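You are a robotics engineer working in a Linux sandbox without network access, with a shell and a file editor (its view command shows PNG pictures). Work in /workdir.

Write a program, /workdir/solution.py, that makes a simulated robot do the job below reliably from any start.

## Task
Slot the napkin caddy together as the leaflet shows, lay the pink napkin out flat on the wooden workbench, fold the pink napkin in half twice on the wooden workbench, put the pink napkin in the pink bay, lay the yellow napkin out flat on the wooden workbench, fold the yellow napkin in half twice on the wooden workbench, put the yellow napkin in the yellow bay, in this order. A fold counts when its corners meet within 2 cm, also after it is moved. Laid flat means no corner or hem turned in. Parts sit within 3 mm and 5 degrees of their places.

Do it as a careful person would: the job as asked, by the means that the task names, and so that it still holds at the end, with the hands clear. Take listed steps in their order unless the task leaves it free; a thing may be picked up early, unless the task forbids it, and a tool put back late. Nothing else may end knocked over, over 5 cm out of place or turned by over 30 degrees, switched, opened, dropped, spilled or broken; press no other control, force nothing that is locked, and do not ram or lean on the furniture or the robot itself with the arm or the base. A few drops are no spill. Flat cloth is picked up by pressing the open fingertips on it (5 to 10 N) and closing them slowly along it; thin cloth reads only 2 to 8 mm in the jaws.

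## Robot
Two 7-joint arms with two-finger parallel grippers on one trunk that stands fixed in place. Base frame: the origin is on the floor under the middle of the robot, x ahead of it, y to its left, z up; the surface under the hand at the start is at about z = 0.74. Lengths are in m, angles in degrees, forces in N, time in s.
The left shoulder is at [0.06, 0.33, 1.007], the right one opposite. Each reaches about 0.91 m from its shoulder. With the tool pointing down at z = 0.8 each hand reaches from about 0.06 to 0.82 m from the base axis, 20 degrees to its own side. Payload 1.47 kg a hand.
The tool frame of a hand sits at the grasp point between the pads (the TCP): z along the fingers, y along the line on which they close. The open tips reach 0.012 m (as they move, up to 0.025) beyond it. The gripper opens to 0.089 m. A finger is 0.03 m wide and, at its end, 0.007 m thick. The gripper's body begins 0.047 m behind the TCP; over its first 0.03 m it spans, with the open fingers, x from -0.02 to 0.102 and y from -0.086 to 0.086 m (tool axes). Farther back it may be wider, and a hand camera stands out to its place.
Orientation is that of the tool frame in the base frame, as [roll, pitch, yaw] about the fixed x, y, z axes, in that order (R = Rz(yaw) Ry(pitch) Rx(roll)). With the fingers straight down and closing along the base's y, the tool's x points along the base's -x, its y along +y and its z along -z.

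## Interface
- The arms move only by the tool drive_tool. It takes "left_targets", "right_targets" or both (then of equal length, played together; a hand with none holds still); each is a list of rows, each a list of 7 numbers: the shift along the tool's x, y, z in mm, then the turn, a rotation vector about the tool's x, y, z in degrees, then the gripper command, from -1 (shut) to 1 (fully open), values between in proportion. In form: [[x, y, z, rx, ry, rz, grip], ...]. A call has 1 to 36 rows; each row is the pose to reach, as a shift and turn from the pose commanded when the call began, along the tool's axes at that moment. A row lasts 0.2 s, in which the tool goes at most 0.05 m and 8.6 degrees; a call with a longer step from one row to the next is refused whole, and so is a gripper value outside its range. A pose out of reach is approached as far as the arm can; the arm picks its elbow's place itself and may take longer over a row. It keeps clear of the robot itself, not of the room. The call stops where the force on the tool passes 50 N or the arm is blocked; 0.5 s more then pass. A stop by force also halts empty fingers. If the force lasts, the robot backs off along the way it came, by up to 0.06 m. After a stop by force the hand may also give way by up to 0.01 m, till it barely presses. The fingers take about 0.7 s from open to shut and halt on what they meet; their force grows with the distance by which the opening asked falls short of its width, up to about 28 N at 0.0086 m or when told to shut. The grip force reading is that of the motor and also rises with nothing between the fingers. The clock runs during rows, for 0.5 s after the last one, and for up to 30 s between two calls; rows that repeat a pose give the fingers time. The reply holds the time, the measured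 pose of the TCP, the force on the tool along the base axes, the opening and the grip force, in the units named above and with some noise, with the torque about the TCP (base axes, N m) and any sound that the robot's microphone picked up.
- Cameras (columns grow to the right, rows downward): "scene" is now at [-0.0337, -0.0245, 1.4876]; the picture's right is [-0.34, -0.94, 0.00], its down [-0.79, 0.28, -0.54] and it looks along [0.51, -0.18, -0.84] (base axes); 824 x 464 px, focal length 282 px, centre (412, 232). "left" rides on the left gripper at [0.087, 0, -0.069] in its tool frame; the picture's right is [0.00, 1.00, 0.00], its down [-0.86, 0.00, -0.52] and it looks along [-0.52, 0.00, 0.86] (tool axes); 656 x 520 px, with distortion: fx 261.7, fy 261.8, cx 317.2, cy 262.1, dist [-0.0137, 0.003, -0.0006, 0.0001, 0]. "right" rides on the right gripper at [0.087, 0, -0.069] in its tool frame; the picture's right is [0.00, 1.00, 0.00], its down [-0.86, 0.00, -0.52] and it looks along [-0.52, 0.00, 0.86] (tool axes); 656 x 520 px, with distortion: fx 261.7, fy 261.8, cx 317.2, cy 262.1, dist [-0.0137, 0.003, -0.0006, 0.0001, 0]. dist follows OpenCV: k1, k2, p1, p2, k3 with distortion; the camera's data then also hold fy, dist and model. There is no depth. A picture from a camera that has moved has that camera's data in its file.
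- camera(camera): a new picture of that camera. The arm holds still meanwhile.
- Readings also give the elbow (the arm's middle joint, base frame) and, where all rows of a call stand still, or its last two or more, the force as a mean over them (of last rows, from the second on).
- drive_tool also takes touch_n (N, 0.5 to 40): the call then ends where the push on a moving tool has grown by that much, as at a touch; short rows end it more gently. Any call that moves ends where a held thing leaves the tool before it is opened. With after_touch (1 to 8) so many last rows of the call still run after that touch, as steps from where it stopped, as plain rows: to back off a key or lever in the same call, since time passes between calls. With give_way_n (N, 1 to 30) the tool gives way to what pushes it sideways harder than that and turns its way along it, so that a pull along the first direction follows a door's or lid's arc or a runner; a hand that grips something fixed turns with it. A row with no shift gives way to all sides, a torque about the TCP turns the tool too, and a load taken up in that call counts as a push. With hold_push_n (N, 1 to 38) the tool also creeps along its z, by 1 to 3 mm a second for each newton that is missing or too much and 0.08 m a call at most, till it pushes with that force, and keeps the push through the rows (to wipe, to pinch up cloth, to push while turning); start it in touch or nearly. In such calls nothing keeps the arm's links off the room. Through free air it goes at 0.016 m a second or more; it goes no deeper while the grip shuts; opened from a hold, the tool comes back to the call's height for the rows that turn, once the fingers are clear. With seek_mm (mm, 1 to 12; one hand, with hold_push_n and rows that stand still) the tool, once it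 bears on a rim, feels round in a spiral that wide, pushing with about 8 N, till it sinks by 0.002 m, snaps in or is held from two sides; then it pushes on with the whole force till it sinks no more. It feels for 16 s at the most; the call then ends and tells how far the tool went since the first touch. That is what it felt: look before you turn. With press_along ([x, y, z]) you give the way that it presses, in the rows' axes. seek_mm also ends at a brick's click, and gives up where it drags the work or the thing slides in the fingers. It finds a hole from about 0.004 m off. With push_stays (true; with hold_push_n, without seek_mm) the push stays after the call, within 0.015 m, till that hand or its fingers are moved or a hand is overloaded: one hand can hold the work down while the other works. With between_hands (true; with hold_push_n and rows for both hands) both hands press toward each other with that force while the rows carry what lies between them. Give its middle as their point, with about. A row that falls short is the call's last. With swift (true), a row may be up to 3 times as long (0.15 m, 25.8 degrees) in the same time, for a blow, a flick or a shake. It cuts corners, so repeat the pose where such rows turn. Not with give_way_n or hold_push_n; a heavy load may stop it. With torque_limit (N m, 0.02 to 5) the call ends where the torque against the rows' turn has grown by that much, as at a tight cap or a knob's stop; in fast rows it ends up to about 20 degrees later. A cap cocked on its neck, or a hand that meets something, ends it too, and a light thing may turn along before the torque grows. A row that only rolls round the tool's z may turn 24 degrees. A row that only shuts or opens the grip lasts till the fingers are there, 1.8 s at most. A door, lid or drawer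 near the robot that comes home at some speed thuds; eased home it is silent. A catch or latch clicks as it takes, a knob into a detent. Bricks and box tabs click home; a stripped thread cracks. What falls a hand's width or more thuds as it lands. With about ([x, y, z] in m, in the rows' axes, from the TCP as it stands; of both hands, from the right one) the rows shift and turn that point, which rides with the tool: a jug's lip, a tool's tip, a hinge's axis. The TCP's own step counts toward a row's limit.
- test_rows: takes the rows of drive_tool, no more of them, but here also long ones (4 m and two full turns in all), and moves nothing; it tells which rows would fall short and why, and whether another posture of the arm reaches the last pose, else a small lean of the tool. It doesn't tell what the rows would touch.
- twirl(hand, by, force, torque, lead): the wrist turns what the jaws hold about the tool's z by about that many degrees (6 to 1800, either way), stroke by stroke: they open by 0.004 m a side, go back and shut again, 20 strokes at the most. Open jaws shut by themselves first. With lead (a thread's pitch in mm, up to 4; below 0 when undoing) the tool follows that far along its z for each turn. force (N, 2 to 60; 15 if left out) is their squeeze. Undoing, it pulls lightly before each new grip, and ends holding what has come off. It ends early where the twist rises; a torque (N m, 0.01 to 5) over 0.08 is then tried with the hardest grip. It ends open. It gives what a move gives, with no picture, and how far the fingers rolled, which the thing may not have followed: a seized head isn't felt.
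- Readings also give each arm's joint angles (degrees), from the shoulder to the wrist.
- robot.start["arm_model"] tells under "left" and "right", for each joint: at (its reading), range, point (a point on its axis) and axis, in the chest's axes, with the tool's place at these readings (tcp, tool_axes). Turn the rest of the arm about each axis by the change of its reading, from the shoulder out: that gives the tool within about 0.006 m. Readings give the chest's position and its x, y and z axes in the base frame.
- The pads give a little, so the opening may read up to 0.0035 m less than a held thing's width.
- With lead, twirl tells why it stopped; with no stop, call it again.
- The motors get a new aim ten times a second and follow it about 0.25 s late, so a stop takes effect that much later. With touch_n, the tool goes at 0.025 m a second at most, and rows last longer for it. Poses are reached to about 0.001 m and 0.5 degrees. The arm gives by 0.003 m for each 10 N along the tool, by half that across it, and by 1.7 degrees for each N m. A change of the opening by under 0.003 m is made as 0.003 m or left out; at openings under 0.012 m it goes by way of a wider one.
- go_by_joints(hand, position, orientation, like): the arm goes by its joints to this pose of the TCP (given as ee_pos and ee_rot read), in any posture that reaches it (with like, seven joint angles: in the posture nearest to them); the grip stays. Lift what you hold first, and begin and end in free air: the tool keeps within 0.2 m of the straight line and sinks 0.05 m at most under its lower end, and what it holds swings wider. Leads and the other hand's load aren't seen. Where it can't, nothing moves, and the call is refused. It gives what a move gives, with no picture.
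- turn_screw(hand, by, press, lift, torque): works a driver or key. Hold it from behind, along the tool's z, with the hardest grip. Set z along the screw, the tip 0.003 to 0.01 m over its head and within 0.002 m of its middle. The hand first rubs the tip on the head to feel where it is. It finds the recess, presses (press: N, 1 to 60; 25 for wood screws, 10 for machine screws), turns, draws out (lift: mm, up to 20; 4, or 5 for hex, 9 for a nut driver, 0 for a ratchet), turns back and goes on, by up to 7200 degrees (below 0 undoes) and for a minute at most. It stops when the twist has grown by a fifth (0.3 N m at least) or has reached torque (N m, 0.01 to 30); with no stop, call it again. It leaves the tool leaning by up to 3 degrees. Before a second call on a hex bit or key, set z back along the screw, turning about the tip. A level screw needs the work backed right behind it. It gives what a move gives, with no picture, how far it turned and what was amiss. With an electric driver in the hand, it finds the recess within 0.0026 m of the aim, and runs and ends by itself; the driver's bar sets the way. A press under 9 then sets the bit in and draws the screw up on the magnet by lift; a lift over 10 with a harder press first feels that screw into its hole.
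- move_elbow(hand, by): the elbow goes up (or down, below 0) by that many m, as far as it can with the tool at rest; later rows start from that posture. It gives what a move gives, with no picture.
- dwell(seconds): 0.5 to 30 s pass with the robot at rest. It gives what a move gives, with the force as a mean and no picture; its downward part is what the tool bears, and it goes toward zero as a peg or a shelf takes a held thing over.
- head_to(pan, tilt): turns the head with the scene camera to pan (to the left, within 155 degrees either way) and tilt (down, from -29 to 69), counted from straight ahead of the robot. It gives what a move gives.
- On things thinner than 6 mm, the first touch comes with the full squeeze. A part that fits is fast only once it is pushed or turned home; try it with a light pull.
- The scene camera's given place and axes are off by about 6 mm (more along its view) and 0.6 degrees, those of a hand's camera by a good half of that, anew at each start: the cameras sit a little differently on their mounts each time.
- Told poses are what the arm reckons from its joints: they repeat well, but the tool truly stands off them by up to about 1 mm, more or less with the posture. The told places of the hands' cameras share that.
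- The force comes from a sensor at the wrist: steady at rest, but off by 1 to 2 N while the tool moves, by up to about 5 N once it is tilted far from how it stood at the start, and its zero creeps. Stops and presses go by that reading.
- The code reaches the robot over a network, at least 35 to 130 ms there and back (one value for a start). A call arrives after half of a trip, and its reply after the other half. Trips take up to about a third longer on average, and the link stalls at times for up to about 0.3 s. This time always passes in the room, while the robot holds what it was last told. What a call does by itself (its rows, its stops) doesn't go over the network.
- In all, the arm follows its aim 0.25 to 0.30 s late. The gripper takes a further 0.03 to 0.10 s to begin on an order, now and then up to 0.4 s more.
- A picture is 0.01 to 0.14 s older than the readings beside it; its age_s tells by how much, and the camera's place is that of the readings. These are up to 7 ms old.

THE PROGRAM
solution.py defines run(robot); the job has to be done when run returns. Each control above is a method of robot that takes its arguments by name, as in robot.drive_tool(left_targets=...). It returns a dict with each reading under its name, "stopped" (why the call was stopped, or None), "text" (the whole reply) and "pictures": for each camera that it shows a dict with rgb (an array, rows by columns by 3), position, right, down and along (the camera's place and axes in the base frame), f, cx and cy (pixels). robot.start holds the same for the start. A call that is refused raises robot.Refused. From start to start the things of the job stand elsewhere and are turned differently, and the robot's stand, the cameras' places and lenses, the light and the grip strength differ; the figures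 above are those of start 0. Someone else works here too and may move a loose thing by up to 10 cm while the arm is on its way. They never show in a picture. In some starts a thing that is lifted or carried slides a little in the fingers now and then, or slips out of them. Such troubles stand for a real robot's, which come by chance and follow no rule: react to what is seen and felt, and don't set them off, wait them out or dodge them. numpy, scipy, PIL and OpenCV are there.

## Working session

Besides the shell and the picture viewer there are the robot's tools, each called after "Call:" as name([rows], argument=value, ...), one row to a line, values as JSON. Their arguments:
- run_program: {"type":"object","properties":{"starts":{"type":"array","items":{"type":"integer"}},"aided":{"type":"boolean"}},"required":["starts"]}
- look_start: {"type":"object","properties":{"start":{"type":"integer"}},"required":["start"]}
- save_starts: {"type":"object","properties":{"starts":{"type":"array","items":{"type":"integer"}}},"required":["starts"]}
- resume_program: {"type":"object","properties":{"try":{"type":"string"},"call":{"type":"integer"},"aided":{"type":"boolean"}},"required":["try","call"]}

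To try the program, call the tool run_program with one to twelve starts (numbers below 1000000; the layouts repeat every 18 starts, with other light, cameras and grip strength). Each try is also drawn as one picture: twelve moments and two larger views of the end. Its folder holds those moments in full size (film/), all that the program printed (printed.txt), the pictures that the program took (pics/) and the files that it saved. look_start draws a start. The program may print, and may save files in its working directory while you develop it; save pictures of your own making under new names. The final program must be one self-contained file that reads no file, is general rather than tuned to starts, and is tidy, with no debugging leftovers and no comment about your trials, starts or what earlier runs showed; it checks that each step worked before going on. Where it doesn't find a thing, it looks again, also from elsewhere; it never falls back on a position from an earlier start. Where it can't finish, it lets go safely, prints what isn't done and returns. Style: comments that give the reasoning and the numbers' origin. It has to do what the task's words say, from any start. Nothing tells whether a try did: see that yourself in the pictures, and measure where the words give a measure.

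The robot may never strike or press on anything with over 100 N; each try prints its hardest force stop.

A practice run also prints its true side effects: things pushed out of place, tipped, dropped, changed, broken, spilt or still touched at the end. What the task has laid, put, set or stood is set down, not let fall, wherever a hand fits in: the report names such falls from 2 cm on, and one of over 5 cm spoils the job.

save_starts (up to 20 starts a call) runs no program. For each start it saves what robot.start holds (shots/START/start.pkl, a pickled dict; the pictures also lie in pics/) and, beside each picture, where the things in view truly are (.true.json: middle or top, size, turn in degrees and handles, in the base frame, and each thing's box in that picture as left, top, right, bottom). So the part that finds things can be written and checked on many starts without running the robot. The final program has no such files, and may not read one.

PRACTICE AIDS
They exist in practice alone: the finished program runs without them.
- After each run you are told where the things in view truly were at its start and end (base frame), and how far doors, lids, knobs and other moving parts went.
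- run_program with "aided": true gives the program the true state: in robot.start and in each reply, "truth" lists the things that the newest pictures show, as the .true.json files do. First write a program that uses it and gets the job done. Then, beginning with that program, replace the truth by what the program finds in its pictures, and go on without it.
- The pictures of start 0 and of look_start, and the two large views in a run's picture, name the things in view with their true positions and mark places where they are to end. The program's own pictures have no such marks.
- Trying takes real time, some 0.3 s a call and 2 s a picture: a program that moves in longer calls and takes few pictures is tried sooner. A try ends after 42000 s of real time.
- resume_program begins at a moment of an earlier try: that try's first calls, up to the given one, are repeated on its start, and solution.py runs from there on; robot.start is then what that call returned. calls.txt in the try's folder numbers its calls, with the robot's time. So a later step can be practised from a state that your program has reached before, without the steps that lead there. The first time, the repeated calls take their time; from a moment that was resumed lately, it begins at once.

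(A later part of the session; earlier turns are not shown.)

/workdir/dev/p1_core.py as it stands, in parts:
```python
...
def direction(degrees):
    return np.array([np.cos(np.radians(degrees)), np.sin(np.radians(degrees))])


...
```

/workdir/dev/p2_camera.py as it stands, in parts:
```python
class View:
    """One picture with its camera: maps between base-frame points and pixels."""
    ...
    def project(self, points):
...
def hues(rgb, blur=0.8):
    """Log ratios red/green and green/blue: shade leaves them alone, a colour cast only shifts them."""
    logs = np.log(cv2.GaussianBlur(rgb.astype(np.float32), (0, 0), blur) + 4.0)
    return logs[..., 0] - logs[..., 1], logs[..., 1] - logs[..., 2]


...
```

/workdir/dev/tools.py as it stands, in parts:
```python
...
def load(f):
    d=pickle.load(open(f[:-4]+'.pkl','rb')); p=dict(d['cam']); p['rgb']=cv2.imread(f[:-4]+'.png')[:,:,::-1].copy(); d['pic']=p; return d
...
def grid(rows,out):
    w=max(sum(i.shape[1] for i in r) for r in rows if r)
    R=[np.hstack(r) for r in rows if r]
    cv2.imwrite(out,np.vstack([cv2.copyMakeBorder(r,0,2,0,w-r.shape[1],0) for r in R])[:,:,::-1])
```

```bash
cd /workdir && cat dev/p2_camera.py dev/p4_outline.py dev/dbg.py dev/xlib.py
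```

```text
class View:
    """One picture with its camera: maps between base-frame points and pixels."""

    def __init__(self, picture):
        self.rgb = picture["rgb"]
        self.origin = np.array(picture["position"], float)
        axes = np.column_stack([picture["right"], picture["down"], picture["along"]])
        self.axes = Rotation.from_matrix(axes).as_matrix()
        self.lens = np.array([[picture["f"], 0, picture["cx"]], [0, picture.get("fy", picture["f"]), picture["cy"]], [0, 0, 1]])
        self.on_hand = "dist" in picture
        self.dist = np.array(picture.get("dist", np.zeros(5)), float)

    def project(self, points):
        local = (np.asarray(points, float) - self.origin) @ self.axes
        depth = np.maximum(local[..., 2], 1e-4)
        x, y = np.clip(local[..., 0] / depth, -2, 2), np.clip(local[..., 1] / depth, -2, 2)
        k1, k2, p1, p2, k3 = self.dist
        r2 = x * x + y * y
        radial = 1 + r2 * (k1 + r2 * (k2 + r2 * k3))
        u = x * radial + 2 * p1 * x * y + p2 * (r2 + 2 * x * x)
        v = y * radial + p1 * (r2 + 2 * y * y) + 2 * p2 * x * y
        return np.stack([u * self.lens[0, 0] + self.lens[0, 2], v * self.lens[1, 1] + self.lens[1, 2]], -1)

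    def sees(self, pixels):
        """True where a pixel is in the picture and clear of the hand's own wide-open fingers."""
        u, v = pixels[..., 0], pixels[..., 1]
        inside = (u > 1) & (v > 1) & (u < self.rgb.shape[1] - 2) & (v < self.rgb.shape[0] - 2)
        if not self.on_hand:
            return inside
        # The open fingers rise from row 440 to row 295, 85 to 190 px either side of the middle.
        side = np.abs(u - self.lens[0, 2])
        return inside & (v < 440) & ((v < 290) | (side < 75) | (side > 150 + 1.1 * (v - 290)))

    def rays(self, pixels):
        flat = cv2.undistortPoints(np.asarray(pixels, float).reshape(-1, 1, 2), self.lens, self.dist).reshape(-1, 2)
        return np.column_stack([flat, np.ones(len(flat))]) @ self.axes.T

    def on_plane(self, pixels, z):
        rays = self.rays(pixels)
        return self.origin + rays * ((z - self.origin[2]) / rays[:, 2])[:, None]


class TopView:
    """A picture redrawn as a map of a level plane: rows run along x, columns along y."""

    def __init__(self, view, centre, half, z, cell=0.001):
        self.cell, self.z = cell, z
        self.corner = np.asarray(centre[:2]) - half
        count = (2 * np.broadcast_to(half, 2) / cell).astype(int)
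        grid = self.place(np.moveaxis(np.indices(count), 0, -1))
        pixels = view.project(np.dstack([grid, np.full(count, z)])).astype(np.float32)
        self.rgb = cv2.remap(view.rgb, pixels[..., 0], pixels[..., 1], cv2.INTER_CUBIC)
        self.seen = view.sees(pixels)
        self.grid = grid

    def place(self, cells):
        return self.corner + np.asarray(cells) * self.cell

    def sample(self, image, places):
        cells = (np.asarray(places) - self.corner) / self.cell
        return ndimage.map_coordinates(image.astype(np.float32), np.moveaxis(cells, -1, 0), order=1)


def hues(rgb, blur=0.8):
    """Log ratios red/green and green/blue: shade leaves them alone, a colour cast only shifts them."""
    logs = np.log(cv2.GaussianBlur(rgb.astype(np.float32), (0, 0), blur) + 4.0)
    return logs[..., 0] - logs[..., 1], logs[..., 1] - logs[..., 2]


def wood_hue(rgb):
    """The bench's two ratios in this picture; it is the commonest tan thing in every view."""
    red, green = hues(rgb)
    tan = (red > 0.05) & (red < 0.4) & (green > 0.18) & (green < 0.58) & (rgb.max(2) > 60)
    return (np.median(red[tan]), np.median(green[tan])) if tan.sum() > 500 else (0.18, 0.34)


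def colour_mask(rgb, colour, wood):
    """Pink lies 0.95 above the bench in red/green minus green/blue, yellow 0.5 below: cut half way."""
    red, green = hues(rgb)
    tint = (red - wood[0]) - (green - wood[1])
    lit = rgb.max(2) > 30
    if colour == "pink":
        return lit & (tint > 0.45) & (red > wood[0] + 0.08)
    return lit & (tint < -0.25) & (red > wood[0] - 0.2) & (green > wood[1] + 0.22)


NAPKIN = 0.25               # side of a napkin, measured on one lying flat
DOT_PITCH = 0.00884         # its dots form a square lattice that runs along the diagonals


def fit_line(points):
    """Middle, direction (first to last point) and scatter of a run of points."""
    middle = points.mean(0)
    _, spread, axes = np.linalg.svd(points - middle, full_matrices=False)
    along = axes[0] * np.sign(axes[0] @ (points[-1] - points[0]) or 1.0)
    return middle, along, spread[1] / np.sqrt(len(points))


def crossing(point_a, along_a, point_b, along_b):
    return point_a + along_a * np.linalg.lstsq(np.column_stack([along_a, -along_b]), point_b - point_a, rcond=None)[0][0]


class Outline:
    """A napkin's silhouette on a top view: points 1 mm apart, anticlockwise from above."""

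    def __init__(self, top, mask):
        self.top, self.mask = top, mask
        contour = max(cv2.findContours(mask.astype(np.uint8), cv2.RETR_EXTERNAL, cv2.CHAIN_APPROX_NONE)[0], key=len)
        points = top.place(ndimage.gaussian_filter1d(contour[:, 0, ::-1].astype(float), 1.2, axis=0, mode="wrap"))
        following = np.roll(points, -1, 0)
        area = np.sum(points[:, 0] * following[:, 1] - points[:, 1] * following[:, 0]) / 2
        points = points if area > 0 else points[::-1]
        loop = np.vstack([points, points[:1]])
        run = np.concatenate([[0], np.cumsum(np.linalg.norm(np.diff(loop, axis=0), axis=1))])
        self.points = np.column_stack([np.interp(np.arange(0, run[-1], 0.001), run, c) for c in loop.T])
        self.area = mask.sum() * top.cell ** 2
        self.middle = top.grid[mask].mean(0)
        self.whole = not (ndimage.binary_dilation(mask, iterations=3) & ~top.seen).any()

    def run(self, start, stop):
        return self.points[np.arange(start, stop, 1 if stop > start else -1) % len(self.points)]

    def hem(self, index, reach=14):
        """The point of the outline at an index, and the outward normal there."""
        middle, along, _ = fit_line(self.run(index - reach, index + reach + 1))
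        return middle, np.array([along[1], -along[0]])

    def lattice(self, place, radius=0.011):
        """Direction (mod 90 degrees) and clearness of the dot lattice round a place."""
        offset = self.top.grid - place
        near = self.mask & (np.abs(offset).max(2) < 2.5 * radius)
        near &= ndimage.binary_erosion(self.mask, iterations=2)
        if near.sum() < 100:
            return 0.0, 0.0
        offset = offset[near]
        weight = np.exp(-(offset ** 2).sum(1) / (2 * radius ** 2))
        dots = self.dots[near] - np.average(self.dots[near], weights=weight)
        angles = np.arange(0, 180, 3.0)
        along = offset @ direction(angles)
        # A raised patch looks coarser and a sloping one finer, so three pitches are tried.
        waves = np.max([np.abs((weight * dots) @ np.exp(2j * np.pi * along / (DOT_PITCH * k))) for k in (0.88, 1.0, 1.12)], 0)
        both = np.sqrt(waves[:30] * waves[30:]) / np.sqrt(weight.sum() * (weight * dots ** 2).sum())
        return angles[both.argmax()], both.max()

    def corners(self):
        """Every sharp bend of the outline, with how much it looks like a corner of the cloth itself."""
        red, green = hues(self.top.rgb, 0.6)
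        self.dots = -np.abs(red - green)
        back, ahead = np.roll(self.points, 25, 0) - self.points, np.roll(self.points, -25, 0) - self.points
        opening = np.degrees(np.arctan2(ahead[:, 0] * back[:, 1] - ahead[:, 1] * back[:, 0], (back * ahead).sum(1))) % 360
        smooth = ndimage.gaussian_filter1d(opening, 3, mode="wrap")
        found = []
        for index in np.flatnonzero((smooth == ndimage.minimum_filter1d(smooth, 41, mode="wrap")) & (smooth < 135)):
            first, second = fit_line(self.run(index - 10, index - 42)), fit_line(self.run(index + 10, index + 42))
            out = -unit(first[1] + second[1])
            near = self.run(index - 12, index + 13)
            index += int((near @ out).argmax()) - 12
            tip = self.points[index % len(self.points)]
            angle = np.degrees(np.arccos(np.clip(first[1] @ second[1], -1, 1)))
            rows, clear = self.lattice(tip - 0.024 * out)
            skew = [abs(wrap(heading(leg[1]) - rows - 45, 90)) for leg in (first, second)]
            found.append(dict(index=index % len(self.points), tip=tip, out=out, angle=angle, skew=skew, clear=clear,
                              blunt=(crossing(*first[:2], *second[:2]) - tip) @ out, rough=max(first[2], second[2])))
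        return found


def napkin_outline(view, colour, centre, half, z, allowed=None):
    """The largest patch of a napkin's colour, with its white dots filled in; None if there is none."""
    top = TopView(view, centre, half, z)
    mask = colour_mask(top.rgb, colour, wood_hue(view.rgb)) & top.seen
    if allowed is not None:
        mask &= allowed(top.grid)
    mask = mask.astype(np.uint8)
    mask = cv2.morphologyEx(mask, cv2.MORPH_CLOSE, cv2.getStructuringElement(cv2.MORPH_ELLIPSE, (7, 7)))
    mask = cv2.morphologyEx(mask, cv2.MORPH_OPEN, np.ones((3, 3), np.uint8))
    labels, count = ndimage.label(mask)
    if count == 0:
        return None
    sizes = np.bincount(labels.ravel())[1:]
    if sizes.max() < 600:
        return None
    return Outline(top, ndimage.binary_fill_holes(labels == sizes.argmax() + 1))

# ---- development only ----
import pickle, time, json
np.set_printoptions(precision=4, suppress=True, linewidth=200)
_LOG = open('log.txt', 'a')
_T0 = time.time()
DBG = {'n': 0, 'truth': None, 'sim': 0, 'calls': 0}
def log(*a):
    print('[%5.0f %6.1f c%d]' % (time.time() - _T0, DBG['sim'], DBG['calls']), *a, file=_LOG); _LOG.flush()
def TR(name):
    for t in DBG['truth'] or []:
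        if t['name'] == name: return t
class Spy:
    def __init__(s, r):
        s._r = r; s.start = r.start; s.Refused = r.Refused; DBG['truth'] = r.start.get('truth'); s.last = r.start
    def __getattr__(s, name):
        f = getattr(s._r, name)
        def g(**kw):
            out = f(**kw); DBG['calls'] += 1
            if 'truth' in out: DBG['truth'] = out['truth']
            if 'time_s' in out: DBG['sim'] = out['time_s']; s.last = out
            if name == 'camera':
                DBG['n'] += 1
                p = dict(out['pictures'][kw['camera']]); rgb = p.pop('rgb')
                nm = 'v%03d' % DBG['n']
                cv2.imwrite(nm + '.png', rgb[:, :, ::-1])
                pickle.dump({'cam': p, 'name': kw['camera'], 'truth': out.get('truth'), 'state': {k: v for k, v in s.last.items() if k not in ('pictures', 'truth', 'text')}}, open(nm + '.pkl', 'wb'))
                log('   pic', nm, kw['camera'])
            elif name in ('drive_tool', 'go_by_joints'):
                hs = [h for h in HANDS if h + '_targets' in kw or kw.get('hand') == h]
                log('  ', {k: v for k, v in kw.items() if 'targets' not in k} or '', *['%s%s%s F%s o%.4f j7=%.0f' % (h[0], out[h + '_ee_pos'], out[h + '_ee_rot'], out.get(h + '_mean force', out[h + '_contact_force']), out[h + '_opening'], out[h + '_joint angles'][6]) for h in hs], out['stopped'] or '', *[l for l in out['text'].split('\n') if ':' not in l or 'sound' in l or 'short' in l])
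            return out
        return g

TABLE=0.74
def fit_yaw(hand, xy, yaw, period=180., near=None):
    mid=wrist_middle(hand,xy)
    c=[yaw+period*k for k in range(-5,6) if abs(yaw+period*k-mid)<=168]
    return min(c,key=lambda y:abs(y-(mid if near is None else near)))
def corners(name,tag=''):
    T=TR(name); c=np.array(T['own_corners']); log('TRUTH',tag,c.tolist(),T['lies_open'],T['top_z']); return T,c
```

```bash
cd /workdir && cat dev/exp1.py dev/exp2.py dev/tools.py dev/sheet.py dev/mont.py dev/evalc.py; python3 -c "
import json
print(json.dumps(json.load(open('shots/0/pics/000_scene.true.json')) if False else '',indent=0))
"; ls shots/0 shots/0/pics pics | head -30
```

```text
TABLE=0.74
def fit_yaw(hand, xy, yaw, period=180., near=None):
    mid=wrist_middle(hand,xy)
    c=[yaw+period*k for k in range(-5,6) if abs(yaw+period*k-mid)<=168]
    return min(c,key=lambda y:abs(y-(mid if near is None else near)))
def look(A,xy,h=0.34):
    yaw=max(0,wrist_middle('left',xy)-170)
    q=pose(xy,0,yaw,13,0,FULL_GAP); q[:3]=np.array([*xy,TABLE+h])-tool_axes(q)@CAMERA_IN_TOOL
    up=pose(z=max(A.at('left')[2],0.9))
    A.move({'left':[up,q],'right':[pose(z=max(A.at('right')[2],0.9)),pose([0.36,-0.33],1.02,-20,0,0,FULL_GAP)]},turn=22,step=0.06,swift=True)
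    A.picture('left')
def pinch(A,spots,w=0.03,f=6):
    # spots: hand->(xy,yaw)
    A.move({h:[pose(xy,0.90,yaw,0,0,w),pose(z=0.83)] for h,(xy,yaw) in spots.items()},turn=22,step=0.06,swift=True)
    A.move({h:[pose(xy,0.78,yaw,0,0),pose(z=0.768)] for h,(xy,yaw) in spots.items()},step=0.025)
    A.still({h:[w,w,w]+list(np.linspace(w,0.013,4)[1:])+[0] for h in spots},hold_push_n=f)
def corners(name):
    T=TR(name); c=np.array(T['own_corners']); log('TRUTH',c.tolist(),T['lies_open'],T['top_z']); return T,c
def run(robot):
    robot=Spy(robot); A=Arms(robot); N='pink napkin'
    bench=TR('wooden workbench'); x0=bench['top'][0]-0.39; yb=bench['top'][1]
    rng=np.random.default_rng(int(robot.start['pictures']['scene']['f']*10))
    mid=np.array([x0+0.14,yb+0.45])
    look(A,TR(N)['centre'][:2])
    for it in range(5):
        T,c=corners(N); m=np.array(T['centre']); out=np.array(T['corners'])
        if T['lies_open']>0.96: break
        vis=[np.linalg.norm(out-k,axis=1).min()<0.012 and 0.738<k[2]<0.755 for k in c]
        pairs=[(np.linalg.norm(c[i]-c[(i+1)%4]),i,(i+1)%4) for i in range(4) if vis[i] and vis[(i+1)%4]]
        pairs=[p for p in pairs if p[0]>0.19]
        if pairs:
            _,i,j=min(pairs,key=lambda p:abs(wrap(heading(c[p[1]]-c[p[2]])-30,180)))
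            if not -50<heading(c[i]-c[j])<130: i,j=j,i
            e=unit((c[i]-c[j])[:2]); n=np.array([-e[1],e[0]]); sg=np.sign(n@(c[i]-m)[:2]); n=n*sg; th=heading(e)
            pl=c[i,:2]-0.018*e-0.013*n; pr=c[j,:2]+0.018*e-0.013*n
            yl=fit_yaw('left',pl,th,near=th+180); yr=fit_yaw('right',pr,th,near=th-180 if th>0 else th)
            yl=th+180; yr=th-180
            if th<20: yr=th
            log('TWO',i,j,th,yl,yr,sg)
            pinch(A,{'left':(pl,yl),'right':(pr,yr)})
            half=0.25/2-0.018-0.002; m0=(pl+pr)/2
            def both(xy,z,a,half=half,roll=0):
                d=direction(a)*half
                return pose(xy+d,z,yl-th+a,0,0),pose(xy-d,z,yr-th+a,0,0)
            s=np.array([0,sg]); end=mid+s*(0.125-0.028)
            W=[both(m0-0.04*n,0.86,th,min(half,np.linalg.norm(pl-pr)/2)),both(m0-0.08*n,1.05,th)]
            k=int(abs(th)/15)+1
            W+=[both(m0-0.08*n+(end-s*0.30-m0+0.08*n)*t,1.05,th*(1-t)) for t in np.arange(1,k+1)/k]
            A.move({'left':[w[0] for w in W],'right':[w[1] for w in W]}); A.picture('scene'); corners(N)
            W=[both(end-s*0.30,1.0,0),both(end-s*0.2,0.90,0),both(end-s*0.08,0.80,0),both(end,0.772,0)]
            A.move({'left':[w[0] for w in W],'right':[w[1] for w in W]},step=0.03); corners(N)
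            A.still({h:[0.03] for h in HANDS})
        else:
            d=np.linalg.norm(c[:,:2]-m[:2],axis=1)-1.0*(c[:,2]<0.738)-1.0*(c[:,2]>0.75)+np.array(vis); i=d.argmax()
            u=unit((c[i]-m)[:2]); p=c[i,:2]-0.014*u; yaw=fit_yaw('left',p,heading(u)+90)
            sg=1 if u[1]>0 else -1; s=np.array([0,sg]); yaw2=yaw+wrap(90*sg-heading(u))
            log('ONE',i,u,yaw,yaw2)
            pinch(A,{'left':(p,yaw)})
            end=mid+s*0.16
            A.go('left',pose(m[:2],0.95),pose(end-s*0.36,1.13,yaw2)); A.picture('scene'); corners(N)
            A.go('left',pose(end-s*0.36,1.07),pose(end-s*0.24,0.94),pose(end-s*0.1,0.81),pose(end,0.772),step=0.035)
            A.still({'left':[0.03]})
        look(A,mid)
    T,c=corners(N)
    if T['lies_open']<0.96: print('not flat'); return
    # fold 1 along y
    o=np.argsort(c[:,1]); a=c[o[:2]]; b=c[o[2:]]; a=a[np.argsort(a[:,0]),:2]; b=b[np.argsort(b[:,0]),:2]
    e=unit(a[1]-a[0]); n=unit(b.mean(0)-a.mean(0)); th=heading(e)
    w=rng.choice([0.024,0.03,0.036]); H=rng.choice([0.07,0.09,0.11]); log('PARAM w,H',w,H)
    ins=w/2-0.002; depth=w-0.002
    pr=a[0]+0.02*e+ins*n; pl=a[1]-0.02*e+ins*n
    pinch(A,{'left':(pl,th+180),'right':(pr,th)},w=w); corners(N)
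    qr=b[0]+0.02*e-depth*n; ql=b[1]-0.02*e-depth*n
    P={h:[pose(p+(q-p)*t,0.765+z) for t,z in ((0.1,0.45*H),(0.25,0.8*H),(0.5,H),(0.75,0.7*H),(0.92,0.3*H),(1,0.008))] for h,p,q in (('left',pl,ql),('right',pr,qr))}
    A.move(P,step=0.025); A.picture('scene'); corners(N)
    A.still({h:[0.04] for h in HANDS}); corners(N)
    look(A,mid); T,c=corners(N)
    # fold 2 along x, far end toward the robot
    o=np.argsort(c[:,0]); near=c[o[:2],:2].mean(0); far=c[o[2:],:2].mean(0); e=unit(far-near); n=np.array([-e[1],e[0]])
    w=rng.choice([0.03,0.036]); H=rng.choice([0.07,0.09,0.11]); off=rng.choice([0.04,0.06]); log('PARAM2 w,H,off',w,H,off)
    p=far-off*n-(w/2-0.002)*e; q=near-off*n+(w-0.002)*e
    pinch(A,{'left':(p,heading(e)+90)},w=w); corners(N)
    A.go('left',*[pose(p+(q-p)*t,0.765+z) for t,z in ((0.1,0.45*H),(0.25,0.8*H),(0.5,H),(0.75,0.7*H),(0.92,0.35*H),(1,0.012))],step=0.025); A.picture('scene'); corners(N)
    A.still({'left':[0.04]}); corners(N)
    look(A,TR(N)['centre'][:2],0.25); corners(N)
def run(robot):
    robot=Spy(robot); A=Arms(robot); N='pink napkin'
    A.picture('left')
    def trial(i,kind,w,out,rel):
        T,c=corners(N); m=c.mean(0)[:2]
        e1=unit((c[(i+1)%4]-c[i])[:2]); e2=unit((c[(i-1)%4]-c[i])[:2])
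        if kind=='diag': u=-unit(e1+e2); p=c[i,:2]-(w/2-out)*u
        else:
            if abs(e1[1])<abs(e2[1]): e1,e2=e2,e1
            u=-e1; p=c[i,:2]-(w/2-out)*u+0.015*e2
        yaw=heading(u)+90
        if direction(yaw+180)@(p-m)<0: yaw+=180
        yaw=fit_yaw('left',p,yaw,360 if kind!='diag' else 180,near=A.at('left')[3]) if kind=='diag' or abs(wrap(yaw-wrist_middle('left',p)))<168 else fit_yaw('left',p,yaw)
        log('TRIAL',i,kind,w,out,rel)
        A.go('left',pose(p,0.85,yaw,0,0,w),turn=22,step=0.06,swift=True); A.go('left',pose(p,0.78,yaw,0,0),pose(z=0.768),step=0.03); A.picture('left')
        A.still({'left':[w,w]+list(np.linspace(w,0.013,3)[1:])+[0]},hold_push_n=6); corners(N,'pinched'); A.picture('left')
        A.go('left',pose(p+0.0*u,0.81),step=0.025); corners(N,'up'); A.picture('left')
        if rel=='low': A.go('left',pose(p+0.022*u,0.772),step=0.025)
        else: A.go('left',pose(p+0.018*u,0.792),step=0.025)
        A.still({'left':[0.045]}); corners(N,'released'); A.picture('left')
        A.go('left',pose(z=0.83)); corners(N,'after'); A.picture('left')
    trial(3,'edge',0.03,0.002,'high')
    trial(2,'edge',0.03,0.002,'high')
    trial(3,'diag',0.03,0.002,'high')
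    trial(2,'edge',0.04,0.002,'low')
    trial(3,'edge',0.022,0.002,'low')
import pickle,glob,sys,os,re
exec(open('/workdir/dev/p1_core.py').read()); exec(open('/workdir/dev/p2_camera.py').read())
np.set_printoptions(precision=4, suppress=True, linewidth=200)
def load(f):
    d=pickle.load(open(f[:-4]+'.pkl','rb')); p=dict(d['cam']); p['rgb']=cv2.imread(f[:-4]+'.png')[:,:,::-1].copy(); d['pic']=p; return d
def thing(d,n):
    for t in d['truth'] or []:
        if t['name']==n: return t
def top(v,c,half,px,z=0.741):
    g=(np.arange(px)-px/2+0.5)*2*half/px
    X,Y=np.meshgrid(c[0]-g,c[1]-g,indexing='ij')
    uv=v.project(np.stack([X,Y,np.full_like(X,z)],-1)).astype(np.float32)
    return cv2.remap(v.rgb,uv[...,0],uv[...,1],cv2.INTER_LINEAR), lambda p:(int(px/2-(p[1]-c[1])*px/2/half),int(px/2-(p[0]-c[0])*px/2/half))
def grid(rows,out):
    w=max(sum(i.shape[1] for i in r) for r in rows if r)
    R=[np.hstack(r) for r in rows if r]
    cv2.imwrite(out,np.vstack([cv2.copyMakeBorder(r,0,2,0,w-r.shape[1],0) for r in R])[:,:,::-1])
exec(open('/workdir/dev/tools.py').read())
# sheet.py px name cams runs...
px=int(sys.argv[1]); name=sys.argv[2]+' napkin'; cams=sys.argv[3].split(','); rows=[]
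for r in sys.argv[4:]:
    rng=None
    if '@' in r: r,x=r.split('@'); rng=list(map(int,x.split('-')))
    row=[]
    for f in sorted(glob.glob(r+'/v*.png')):
        if rng and not rng[0]<=int(f[-7:-4])<=rng[1]: continue
        d=load(f); T=thing(d,name)
        if d['name'] not in cams or T is None: continue
        v=View(d['pic'])
        if T['top_z']>0.83:
            u=v.project(T['centre']); h=int(0.22*v.lens[0,0]/np.linalg.norm(v.origin-T['centre']))
            im=cv2.resize(cv2.getRectSubPix(v.rgb,(2*h,2*h),tuple(map(float,u))),(px,px)); to=lambda p:tuple(int(a) for a in (v.project(p)-u+h)*px/2/h)
        else: im,to=top(v,T['centre'],0.2,px)
        for i,c in enumerate(T['own_corners']): cv2.circle(im,to(c),2,(0,0,255),-1); cv2.putText(im,str(i),to(c),0,0.4,(0,0,255),1)
        cv2.putText(im,r.split('start')[-1]+' '+f[-7:-4]+' %.2f'%T['lies_open'],(2,12),0,0.45,(0,255,0),1)
        row.append(im)
    n=1800//px
    rows+=[row[i:i+n] for i in range(0,len(row),n)]
grid(rows,'/workdir/dev/v.png')
import sys,cv2,numpy as np
# usage: mont.py out cols scale files...
out,cols,sc=sys.argv[1],int(sys.argv[2]),float(sys.argv[3])
ims=[]
for f in sys.argv[4:]:
    crop=None
    if '@' in f: f,c=f.split('@'); crop=list(map(int,c.split(',')))
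    im=cv2.imread(f)
    if crop: im=im[crop[1]:crop[3],crop[0]:crop[2]]
    im=cv2.resize(im,None,fx=sc,fy=sc,interpolation=cv2.INTER_CUBIC if sc>1 else cv2.INTER_AREA)
    cv2.putText(im,f.split('/')[-1][:-4],(3,14),0,0.5,(0,0,255),1)
    ims.append(im)
h=max(i.shape[0] for i in ims); w=max(i.shape[1] for i in ims)
ims=[cv2.copyMakeBorder(i,0,h-i.shape[0],0,w-i.shape[1],0) for i in ims]
while len(ims)%cols: ims.append(np.zeros_like(ims[0]))
cv2.imwrite(out,np.vstack([np.hstack(ims[i:i+cols]) for i in range(0,len(ims),cols)]))
exec(open('/workdir/dev/tools.py').read()); exec(open('/workdir/dev/p4_outline.py').read())
import time
ims=[]; rec=[]
for r in sys.argv[1:]:
    for f in sorted(glob.glob(r+'/v*.png')):
        d=load(f)
        if d['name']!='left': continue
        for col in ('pink',):
            T=thing(d,col+' napkin'); v=View(d['pic']); t=time.time()
            o=napkin_outline(v,col,T['centre'],0.2,0.741); cs=o.corners()
            im=o.top.rgb.copy(); px=lambda p:tuple(int(a) for a in ((np.array(p[:2])-o.top.corner)/0.001)[::-1])
            cv2.polylines(im,[np.array([px(p) for p in o.points])],True,(0,0,0),1)
            own=np.array(T['own_corners'])
            for c in cs:
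                e=np.linalg.norm(v.on_plane(v.project(own),0.741)[:,:2]-c['tip'],axis=1).min()
                rec.append((e,c['angle'],*sorted(c['skew']),c['clear'],c['blunt']*1000,c['rough']*1000))
                ok=abs(c['angle']-90)<22 and max(c['skew'])<16
                cv2.circle(im,px(c['tip']),9,(0,255,0) if ok else (255,0,0),2)
            for p in own: cv2.circle(im,px(p),4,(0,0,255),-1)
            ims.append(cv2.resize(im[::-1,::-1],(200,200),interpolation=cv2.INTER_AREA))
grid([ims[i:i+9] for i in range(0,len(ims),9)],'/workdir/dev/v.png')
rec=np.array(rec); print(time.time()-t)
for nm,m in (('true',rec[:,0]<0.01),('false',rec[:,0]>0.02)):
    print(nm,m.sum()); print(np.percentile(rec[m][:,1:],[5,25,50,75,95],axis=0).T.round(2))
""
pics:

shots/0:
pics
start.pkl

shots/0/pics:
000_left.json
000_left.png
000_left.true.json
000_right.json
000_right.png
000_right.true.json
000_scene.json
000_scene.png
000_scene.true.json
```

View /workdir/start0/pics/000_scene.png

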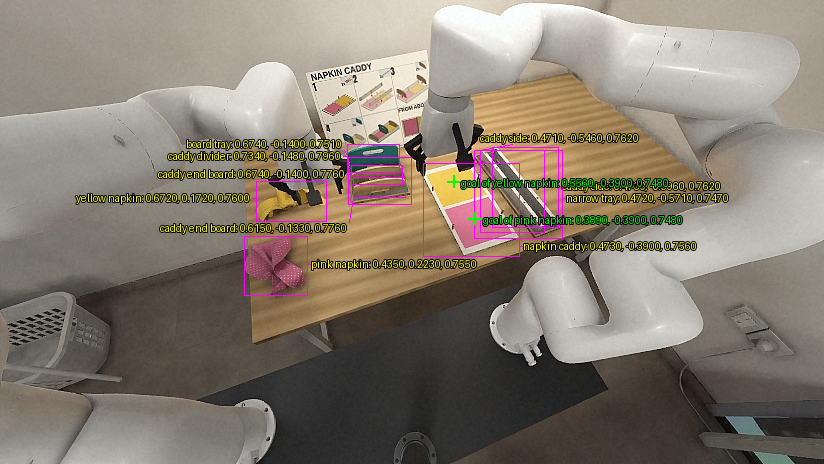

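```bash
cd /workdir && python3 -c "
import json
for t in json.load(open('shots/9/pics/000_scene.true.json')) if isinstance(json.load(open('shots/9/pics/000_scene.true.json')),list) else json.load(open('shots/9/pics/000_scene.true.json')).items(): print(t)
"; ls runs/004_start9; python3 dev/mont.py dev/v.png 3 0.9 runs/004_start9/cad0.png runs/004_start9/side0.png runs/004_start9/side2.png runs/004_start9/board0.png runs/004_start9/board1.png runs/004_start9/leaf0.png
```

```text
('time_s', 0.0)
('things', [{'name': 'caddy side', 'centre': [0.468, -0.451, 0.762], 'size': [0.012, 0.362, 0.032], 'yaw': -93.0, 'tilt': 0, 'foot_top_z': [0.746, 0.778], 'box': [551, 189, 589, 297]}, {'name': 'caddy side', 'centre': [0.471, -0.401, 0.762], 'size': [0.012, 0.362, 0.032], 'yaw': 87.0, 'tilt': 0, 'foot_top_z': [0.746, 0.778], 'box': [536, 189, 569, 296]}, {'name': 'caddy end board', 'centre': [0.564, -0.002, 0.776], 'size': [0.175, 0.008, 0.06], 'yaw': -86.0, 'tilt': 0, 'foot_top_z': [0.746, 0.806], 'box': [389, 202, 445, 217]}, {'name': 'caddy end board', 'centre': [0.623, 0.002, 0.776], 'size': [0.175, 0.008, 0.06], 'yaw': -86.0, 'tilt': 0, 'foot_top_z': [0.746, 0.806], 'box': [389, 188, 443, 203]}, {'name': 'caddy divider', 'centre': [0.683, 0.005, 0.796], 'size': [0.175, 0.008, 0.1], 'yaw': -86.0, 'tilt': 0, 'foot_top_z': [0.746, 0.846], 'box': [388, 165, 442, 190]}, {'name': 'pink napkin', 'centre': [0.346, 0.275, 0.758], 'corners': [[0.406, 0.343, 0.741], [0.307, 0.328, 0.762], [0.301, 0.245, 0.743], [0.402, 0.191, 0.75]], 'top_z': 0.794, 'own_corners': [[0.335, 0.306, 0.741], [0.301, 0.245, 0.743], [0.395, 0.231, 0.741], [0.406, 0.343, 0.741]], 'lies_open': 0.25, 'box': [294, 246, 351, 295]}, {'name': 'wooden workbench', 'top': [0.598, -0.31, 0.74], 'size': [1.52, 0.78], 'yaw':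 -90.0}, {'name': 'pink bay', 'top': [0.471, -0.232, 0.748], 'size': [0.16, 0.156], 'yaw': -88.0}, {'name': 'yellow napkin', 'centre': [0.566, 0.237, 0.751], 'corners': [[0.641, 0.334, 0.742], [0.586, 0.353, 0.746], [0.451, 0.143, 0.741], [0.538, 0.123, 0.759]], 'top_z': 0.776, 'own_corners': [[0.641, 0.334, 0.742], [0.584, 0.298, 0.741], [0.451, 0.143, 0.741], [0.645, 0.198, 0.742]], 'lies_open': 0.34, 'box': [309, 197, 380, 245]}, {'name': 'yellow bay', 'top': [0.637, -0.224, 0.748], 'size': [0.16, 0.156], 'yaw': -88.0}, {'name': 'napkin caddy', 'centre': [0.554, -0.228, 0.756], 'size': [0.186, 0.362, 0.032], 'yaw': -88.0, 'tilt': 0, 'foot_top_z': [0.74, 0.772], 'box': [452, 177, 532, 270]}, {'name': 'board tray', 'centre': [0.623, 0.002, 0.751], 'size': [0.2, 0.18, 0.022], 'yaw': -86.0, 'tilt': 0, 'foot_top_z': [0.74, 0.762], 'box': [386, 180, 449, 225]}, {'name': 'narrow tray', 'centre': [0.469, -0.426, 0.747], 'size': [0.1, 0.39, 0.014], 'yaw': -93.0, 'tilt': 0, 'foot_top_z': [0.74, 0.754], 'box': [529, 191, 591, 302]}, {'name': 'leaflet', 'centre': [0.865, -0.081, 0.873], 'size': [0.42, 0.193, 0.265], 'yaw': -92.0, 'tilt': 0, 'foot_top_z': [0.74, 1.005], 'box': [378, 76, 501, 173]}])
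board0.pkl
board0.png
board1.pkl
board1.png
board2.pkl
board2.png
cad0.pkl
cad0.png
calls.txt
film
film.png
leaf0.pkl
leaf0.png
leaf1.pkl
leaf1.png
leaf2.pkl
leaf2.png
pics
printed.txt
side0.pkl
side0.png
side1.pkl
side1.png
side2.pkl
side2.png
side3.pkl
side3.png
side4.pkl
side4.png
solution.py
```

View /workdir/dev/v.png

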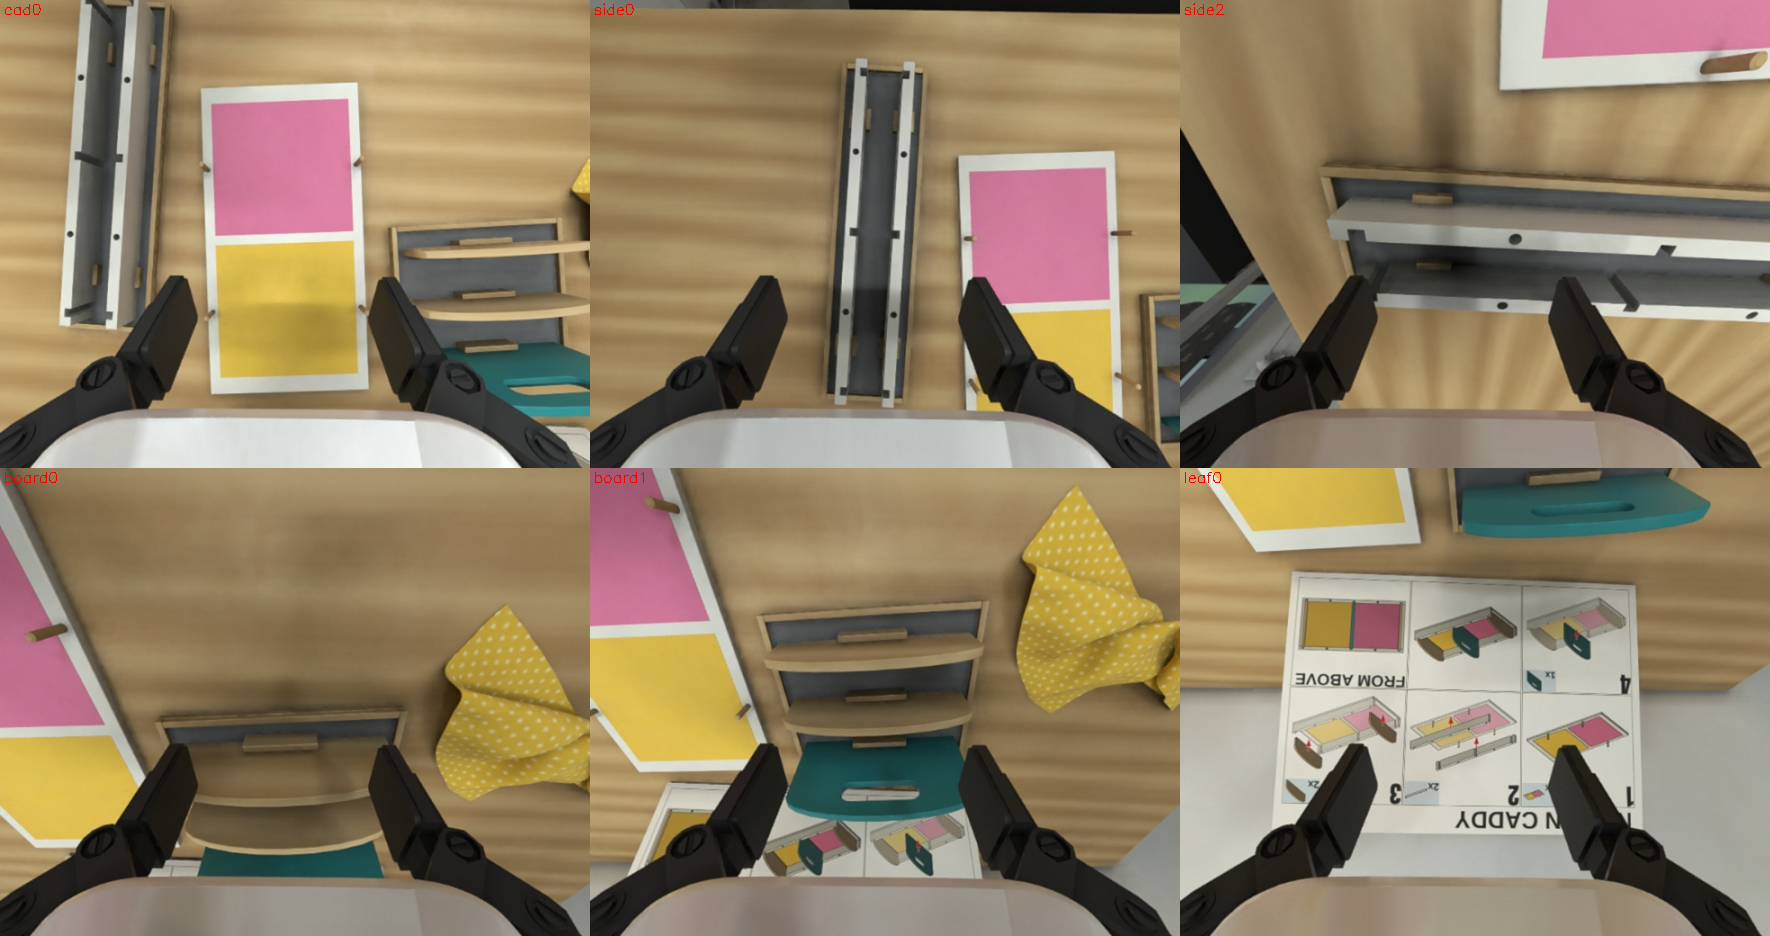

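```bash
cd /workdir && python3 dev/mont.py dev/v.png 2 2.6 runs/004_start9/side2.png@140,150,480,370 runs/004_start9/side3.png@160,100,500,320 runs/004_start9/side4.png@160,100,500,320 runs/004_start9/side1.png@160,100,500,320; cat runs/004_start9/solution.py | tail -30
```

```text
        if grip is not None: s.grip[h]=grip
        d=R0.T@(np.array(p)-p0); rv=Rot.from_matrix(R0.T@R).as_rotvec(degrees=True)
        n=int(max(1,np.ceil(np.linalg.norm(d)/step),np.ceil(np.linalg.norm(rv)/8)))
        rows=[list(d*1000*k/n)+list(rv*k/n)+[s.grip[h]] for k in range(1,n+1)]
        s.last=s.r.drive_tool(**{h+'_targets':rows},**kw)
        return s.last
    def look(s,h,name):
        r=s.r.camera(camera=h); print({k:v for k,v in r.items() if k not in ("pictures","truth")}) if s.n==0 else 0; s.n+=1; r["state"]=s.last
        p=r['pictures'][h]
        pickle.dump(r,open(name+'.pkl','wb'))
        cv2.imwrite(name+'.png',p['rgb'][:,:,::-1])
        return p
    def cam_at(s,h,c,R):
        return s.go(h,np.array(c)-R@CAM,R)
def run(robot):
    b=Bot(robot)
    r=b.go('left',[0.35,0.35,1.05],down(0))
    b.cam_at('right',[0.62,-0.08,1.03],down(0,-25)); b.look('right','leaf0')
    b.cam_at('right',[0.63,0.03,1.02],down(0,-25)); b.look('right','leaf1')
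    b.cam_at('right',[0.63,-0.19,1.02],down(0,-25)); b.look('right','leaf2')
    b.cam_at('right',[0.55,-0.228,1.02],down(0,31)); b.look('right','cad0')
    b.cam_at('right',[0.47,-0.426,1.02],down(0,31)); b.look('right','side0')
    b.cam_at('right',[0.47,-0.30,0.92],down(-90,0)); b.look('right','side1')
    b.cam_at('right',[0.36,-0.33,0.88],down(-90,0)); b.look('right','side2')
    b.cam_at('right',[0.47,-0.33,0.88],down(-90,0)); b.look('right','side3')
    b.cam_at('right',[0.58,-0.33,0.88],down(-90,0)); b.look('right','side4')
    b.cam_at('right',[0.40,-0.2,0.98],down(0,0))
    b.cam_at('right',[0.43,0.0,0.90],down(0,0)); b.look('right','board0')
    b.cam_at('right',[0.50,0.0,0.96],down(0,0)); b.look('right','board1')
    b.cam_at('right',[0.62,0.0,1.00],down(0,31)); b.look('right','board2')
```

View /workdir/dev/v.png

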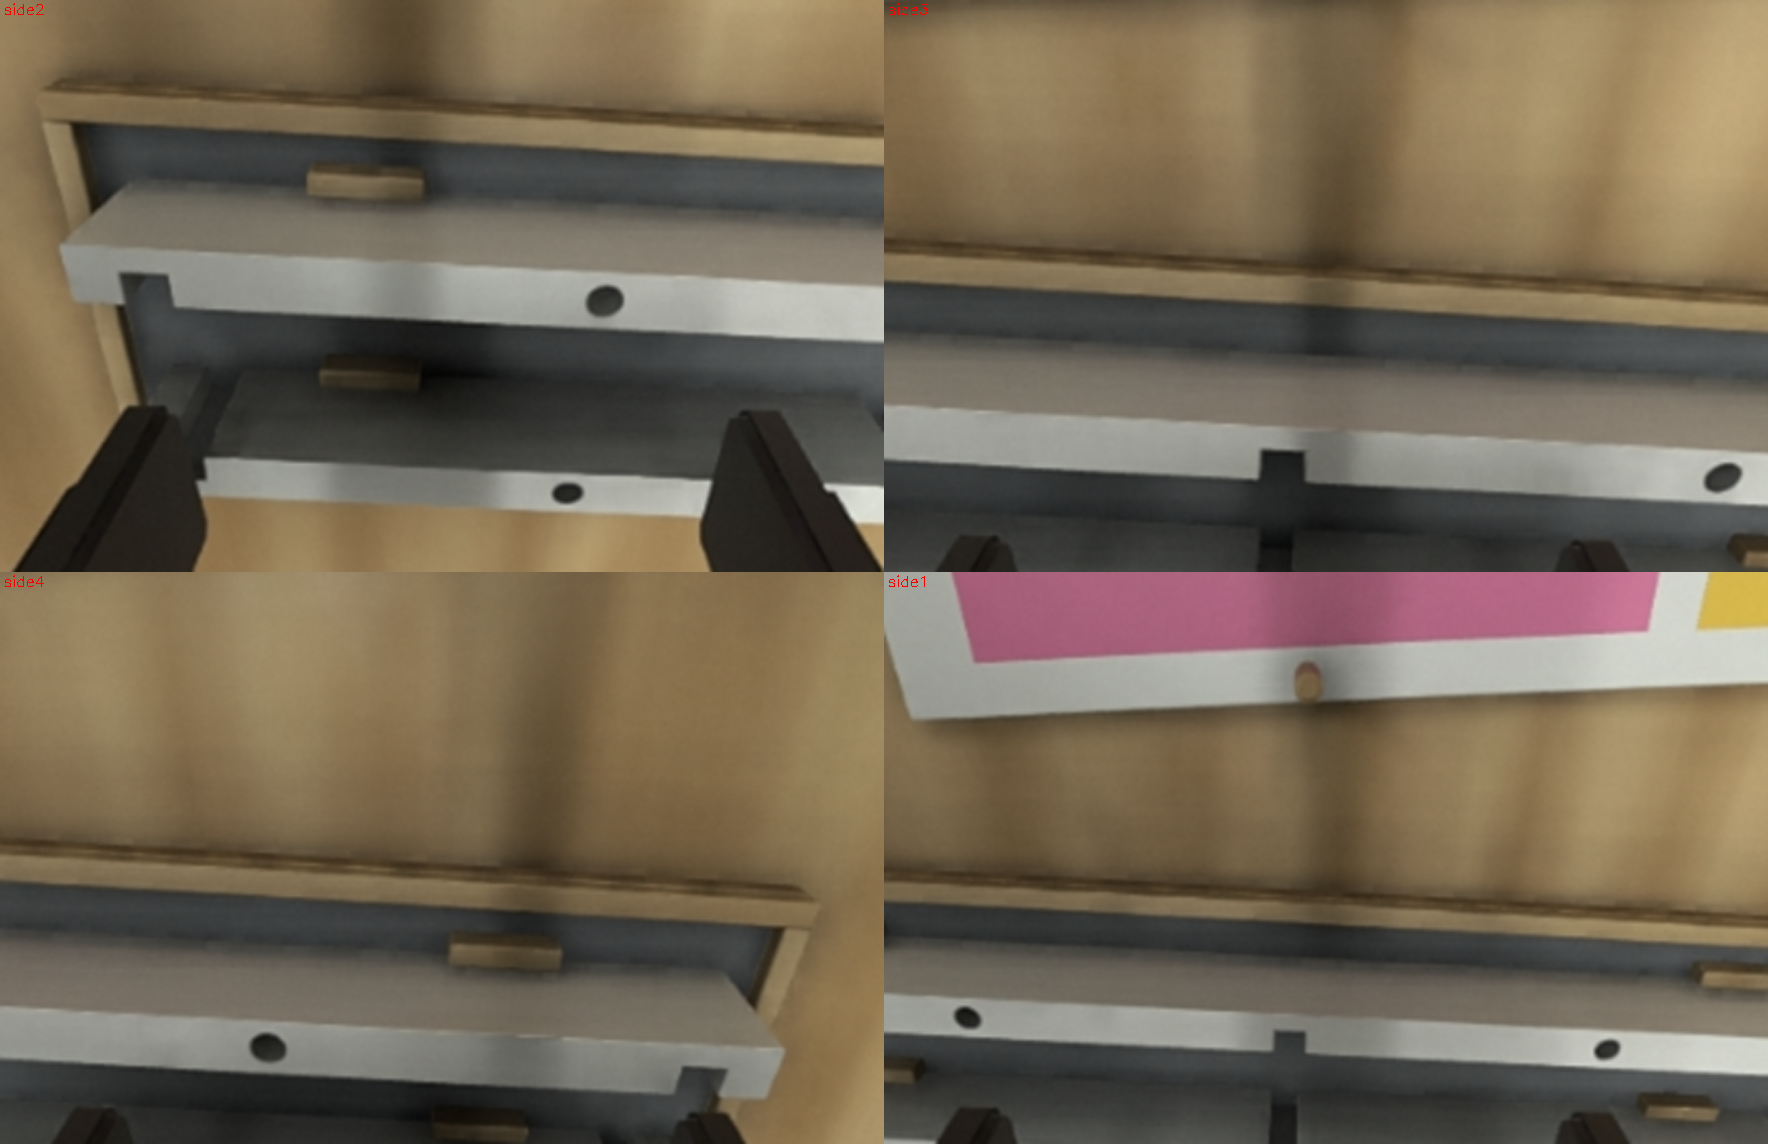

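```bash
cd /workdir && cat > dev/m1.py <<'E'
exec(open('/workdir/dev/tools.py').read())
def ld(n):
    r=pickle.load(open(f'runs/004_start9/{n}.pkl','rb')); return View(r['pictures']['right'])
def rect(v,c,yaw,z,a,b,cell):
    e=direction(yaw); n=direction(yaw+90)
    A,B=np.meshgrid(np.arange(a[0],a[1],cell),np.arange(b[0],b[1],cell))
    P=np.dstack([c[0]+A*e[0]+B*n[0],c[1]+A*e[1]+B*n[1],np.full_like(A,z)])
    uv=v.project(P).astype(np.float32)
    return cv2.remap(v.rgb,uv[...,0],uv[...,1],cv2.INTER_CUBIC)
rows=[]
for n in ['side0','side1','side2','side3','side4']:
    im=rect(ld(n),(0.471,-0.401),-3,0.778,(-0.19,0.19),(-0.012,0.012),0.00021)
    g=im.astype(float).mean(2)
    for y in (0.0,-0.0035):
        l=g[int((y+0.012)/0.00021)]; th=0.5*(np.percentile(l,70)+np.percentile(l,2)); x=np.flatnonzero(np.diff(l>th))*0.21-190
        print(n,y,x.round(1))
    for x in (-0.13,-0.05,0,0.05,0.13,-0.167,0.167):
        l=g[:,int((x+0.19)/0.00021)]; th=0.75*l.max(); print('   across',x,(np.flatnonzero(np.diff(l>th))*0.21-12).round(1),end='')
    print()
    rows.append([im])
for n in ['cad0']:
    im=rect(ld(n),(0.554,-0.228),2,0.748,(-0.19,0.19),(-0.1,0.1),0.00021); rows.append([im])
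    r,g=hues(im); t=r-g
    l=t[476]; print(np.flatnonzero(np.diff(np.abs(l)>0.35))*0.21-190)
    for k in (500,1300): l=t[:,k]; print(np.flatnonzero(np.diff(np.abs(l)>0.35))*0.21-100)
grid(rows,'dev/v.png')
E
python3 dev/m1.py
```

```text
side0 0.0 [-189.6 -183.1 -182.2 -171.7 -163.1  -88.2  -82.1   73.6   75.9   76.3  100.   176.4  187.2]
side0 -0.0035 [-171.7 -162.9  -87.3  -82.9   -6.7    1.7   76.1   83.8  158.2  167.   176.7  178.6]
   across -0.13 [-7.   4.8]   across -0.05 [-7.6  4.2]   across 0 [-0.9  3.5]   across 0.05 [-8.2  3.3]   across 0.13 [-9.1  2.5]   across -0.167 [0.4 5. ]   across 0.167 [-2.8  2.5]
side1 0.0 [-178.4 -168.4 -162.9  -86.3  -81.4   -7.5    1.9   76.1   82.2  157.3  165.5]
side1 -0.0035 [-175.5 -158.5  -51.8  -46.8  -46.6  -46.4  -45.9   -8.8    2.2  162.   165.5]
   across -0.13 [-2.8  9.2]   across -0.05 [-3.6  8.2]   across 0 [2.7]   across 0.05 [-4.6  7.1]   across 0.13 [-5.5  6.3]   across -0.167 [4.4 9.2]   across 0.167 [-5.9  6.1]
side2 0.0 [-171.5 -163.3  -89.6  -84.4   -9.4   -1.8   51.9]
side2 -0.0035 [-173.6 -162.9 -162.1 -161.6   -9.2   -9.    -3.7   -1.8   54.6]
   across -0.13 [-3.6 10.3]   across -0.05 [-4.6  7.1]   across 0 [-5.1  6.5]   across 0.05 [-5.5  2.5]   across 0.13 []   across -0.167 [3.3]   across 0.167 []
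side3 0.0 [-148.6  -84.2  -81.9   -7.1    1.3   75.4   81.1  156.7  161.8  167.2]
side3 -0.0035 [-150.5 -147.  -138.8 -116.9 -116.5 -108.1  -60.   -59.6  -59.   -56.2  -54.6   -7.3    1.5  169.9]
   across -0.13 [-2.6  9. ]   across -0.05 [-3.4  8.8]   across 0 [2.9]   across 0.05 [-4.2 10.  10.7]   across 0.13 [-5.3  6.3]   across -0.167 []   across 0.167 [-5.7  0.4]
side4 0.0 [-43.   -2.1   1.3   2.2   2.8   3.    3.6   4.    5.3  79.6  83.6 158.4 166.4]
side4 -0.0035 [-45.1]
   across -0.13 []   across -0.05 []   across 0 [4.2 8.8]   across 0.05 [-3.   8.6]   across 0.13 [-3.8]   across -0.167 []   across 0.167 [2.1]
[-161.86   -8.14    3.62  156.92]
[-81.73  77.87]
[-81.52  78.08]
```

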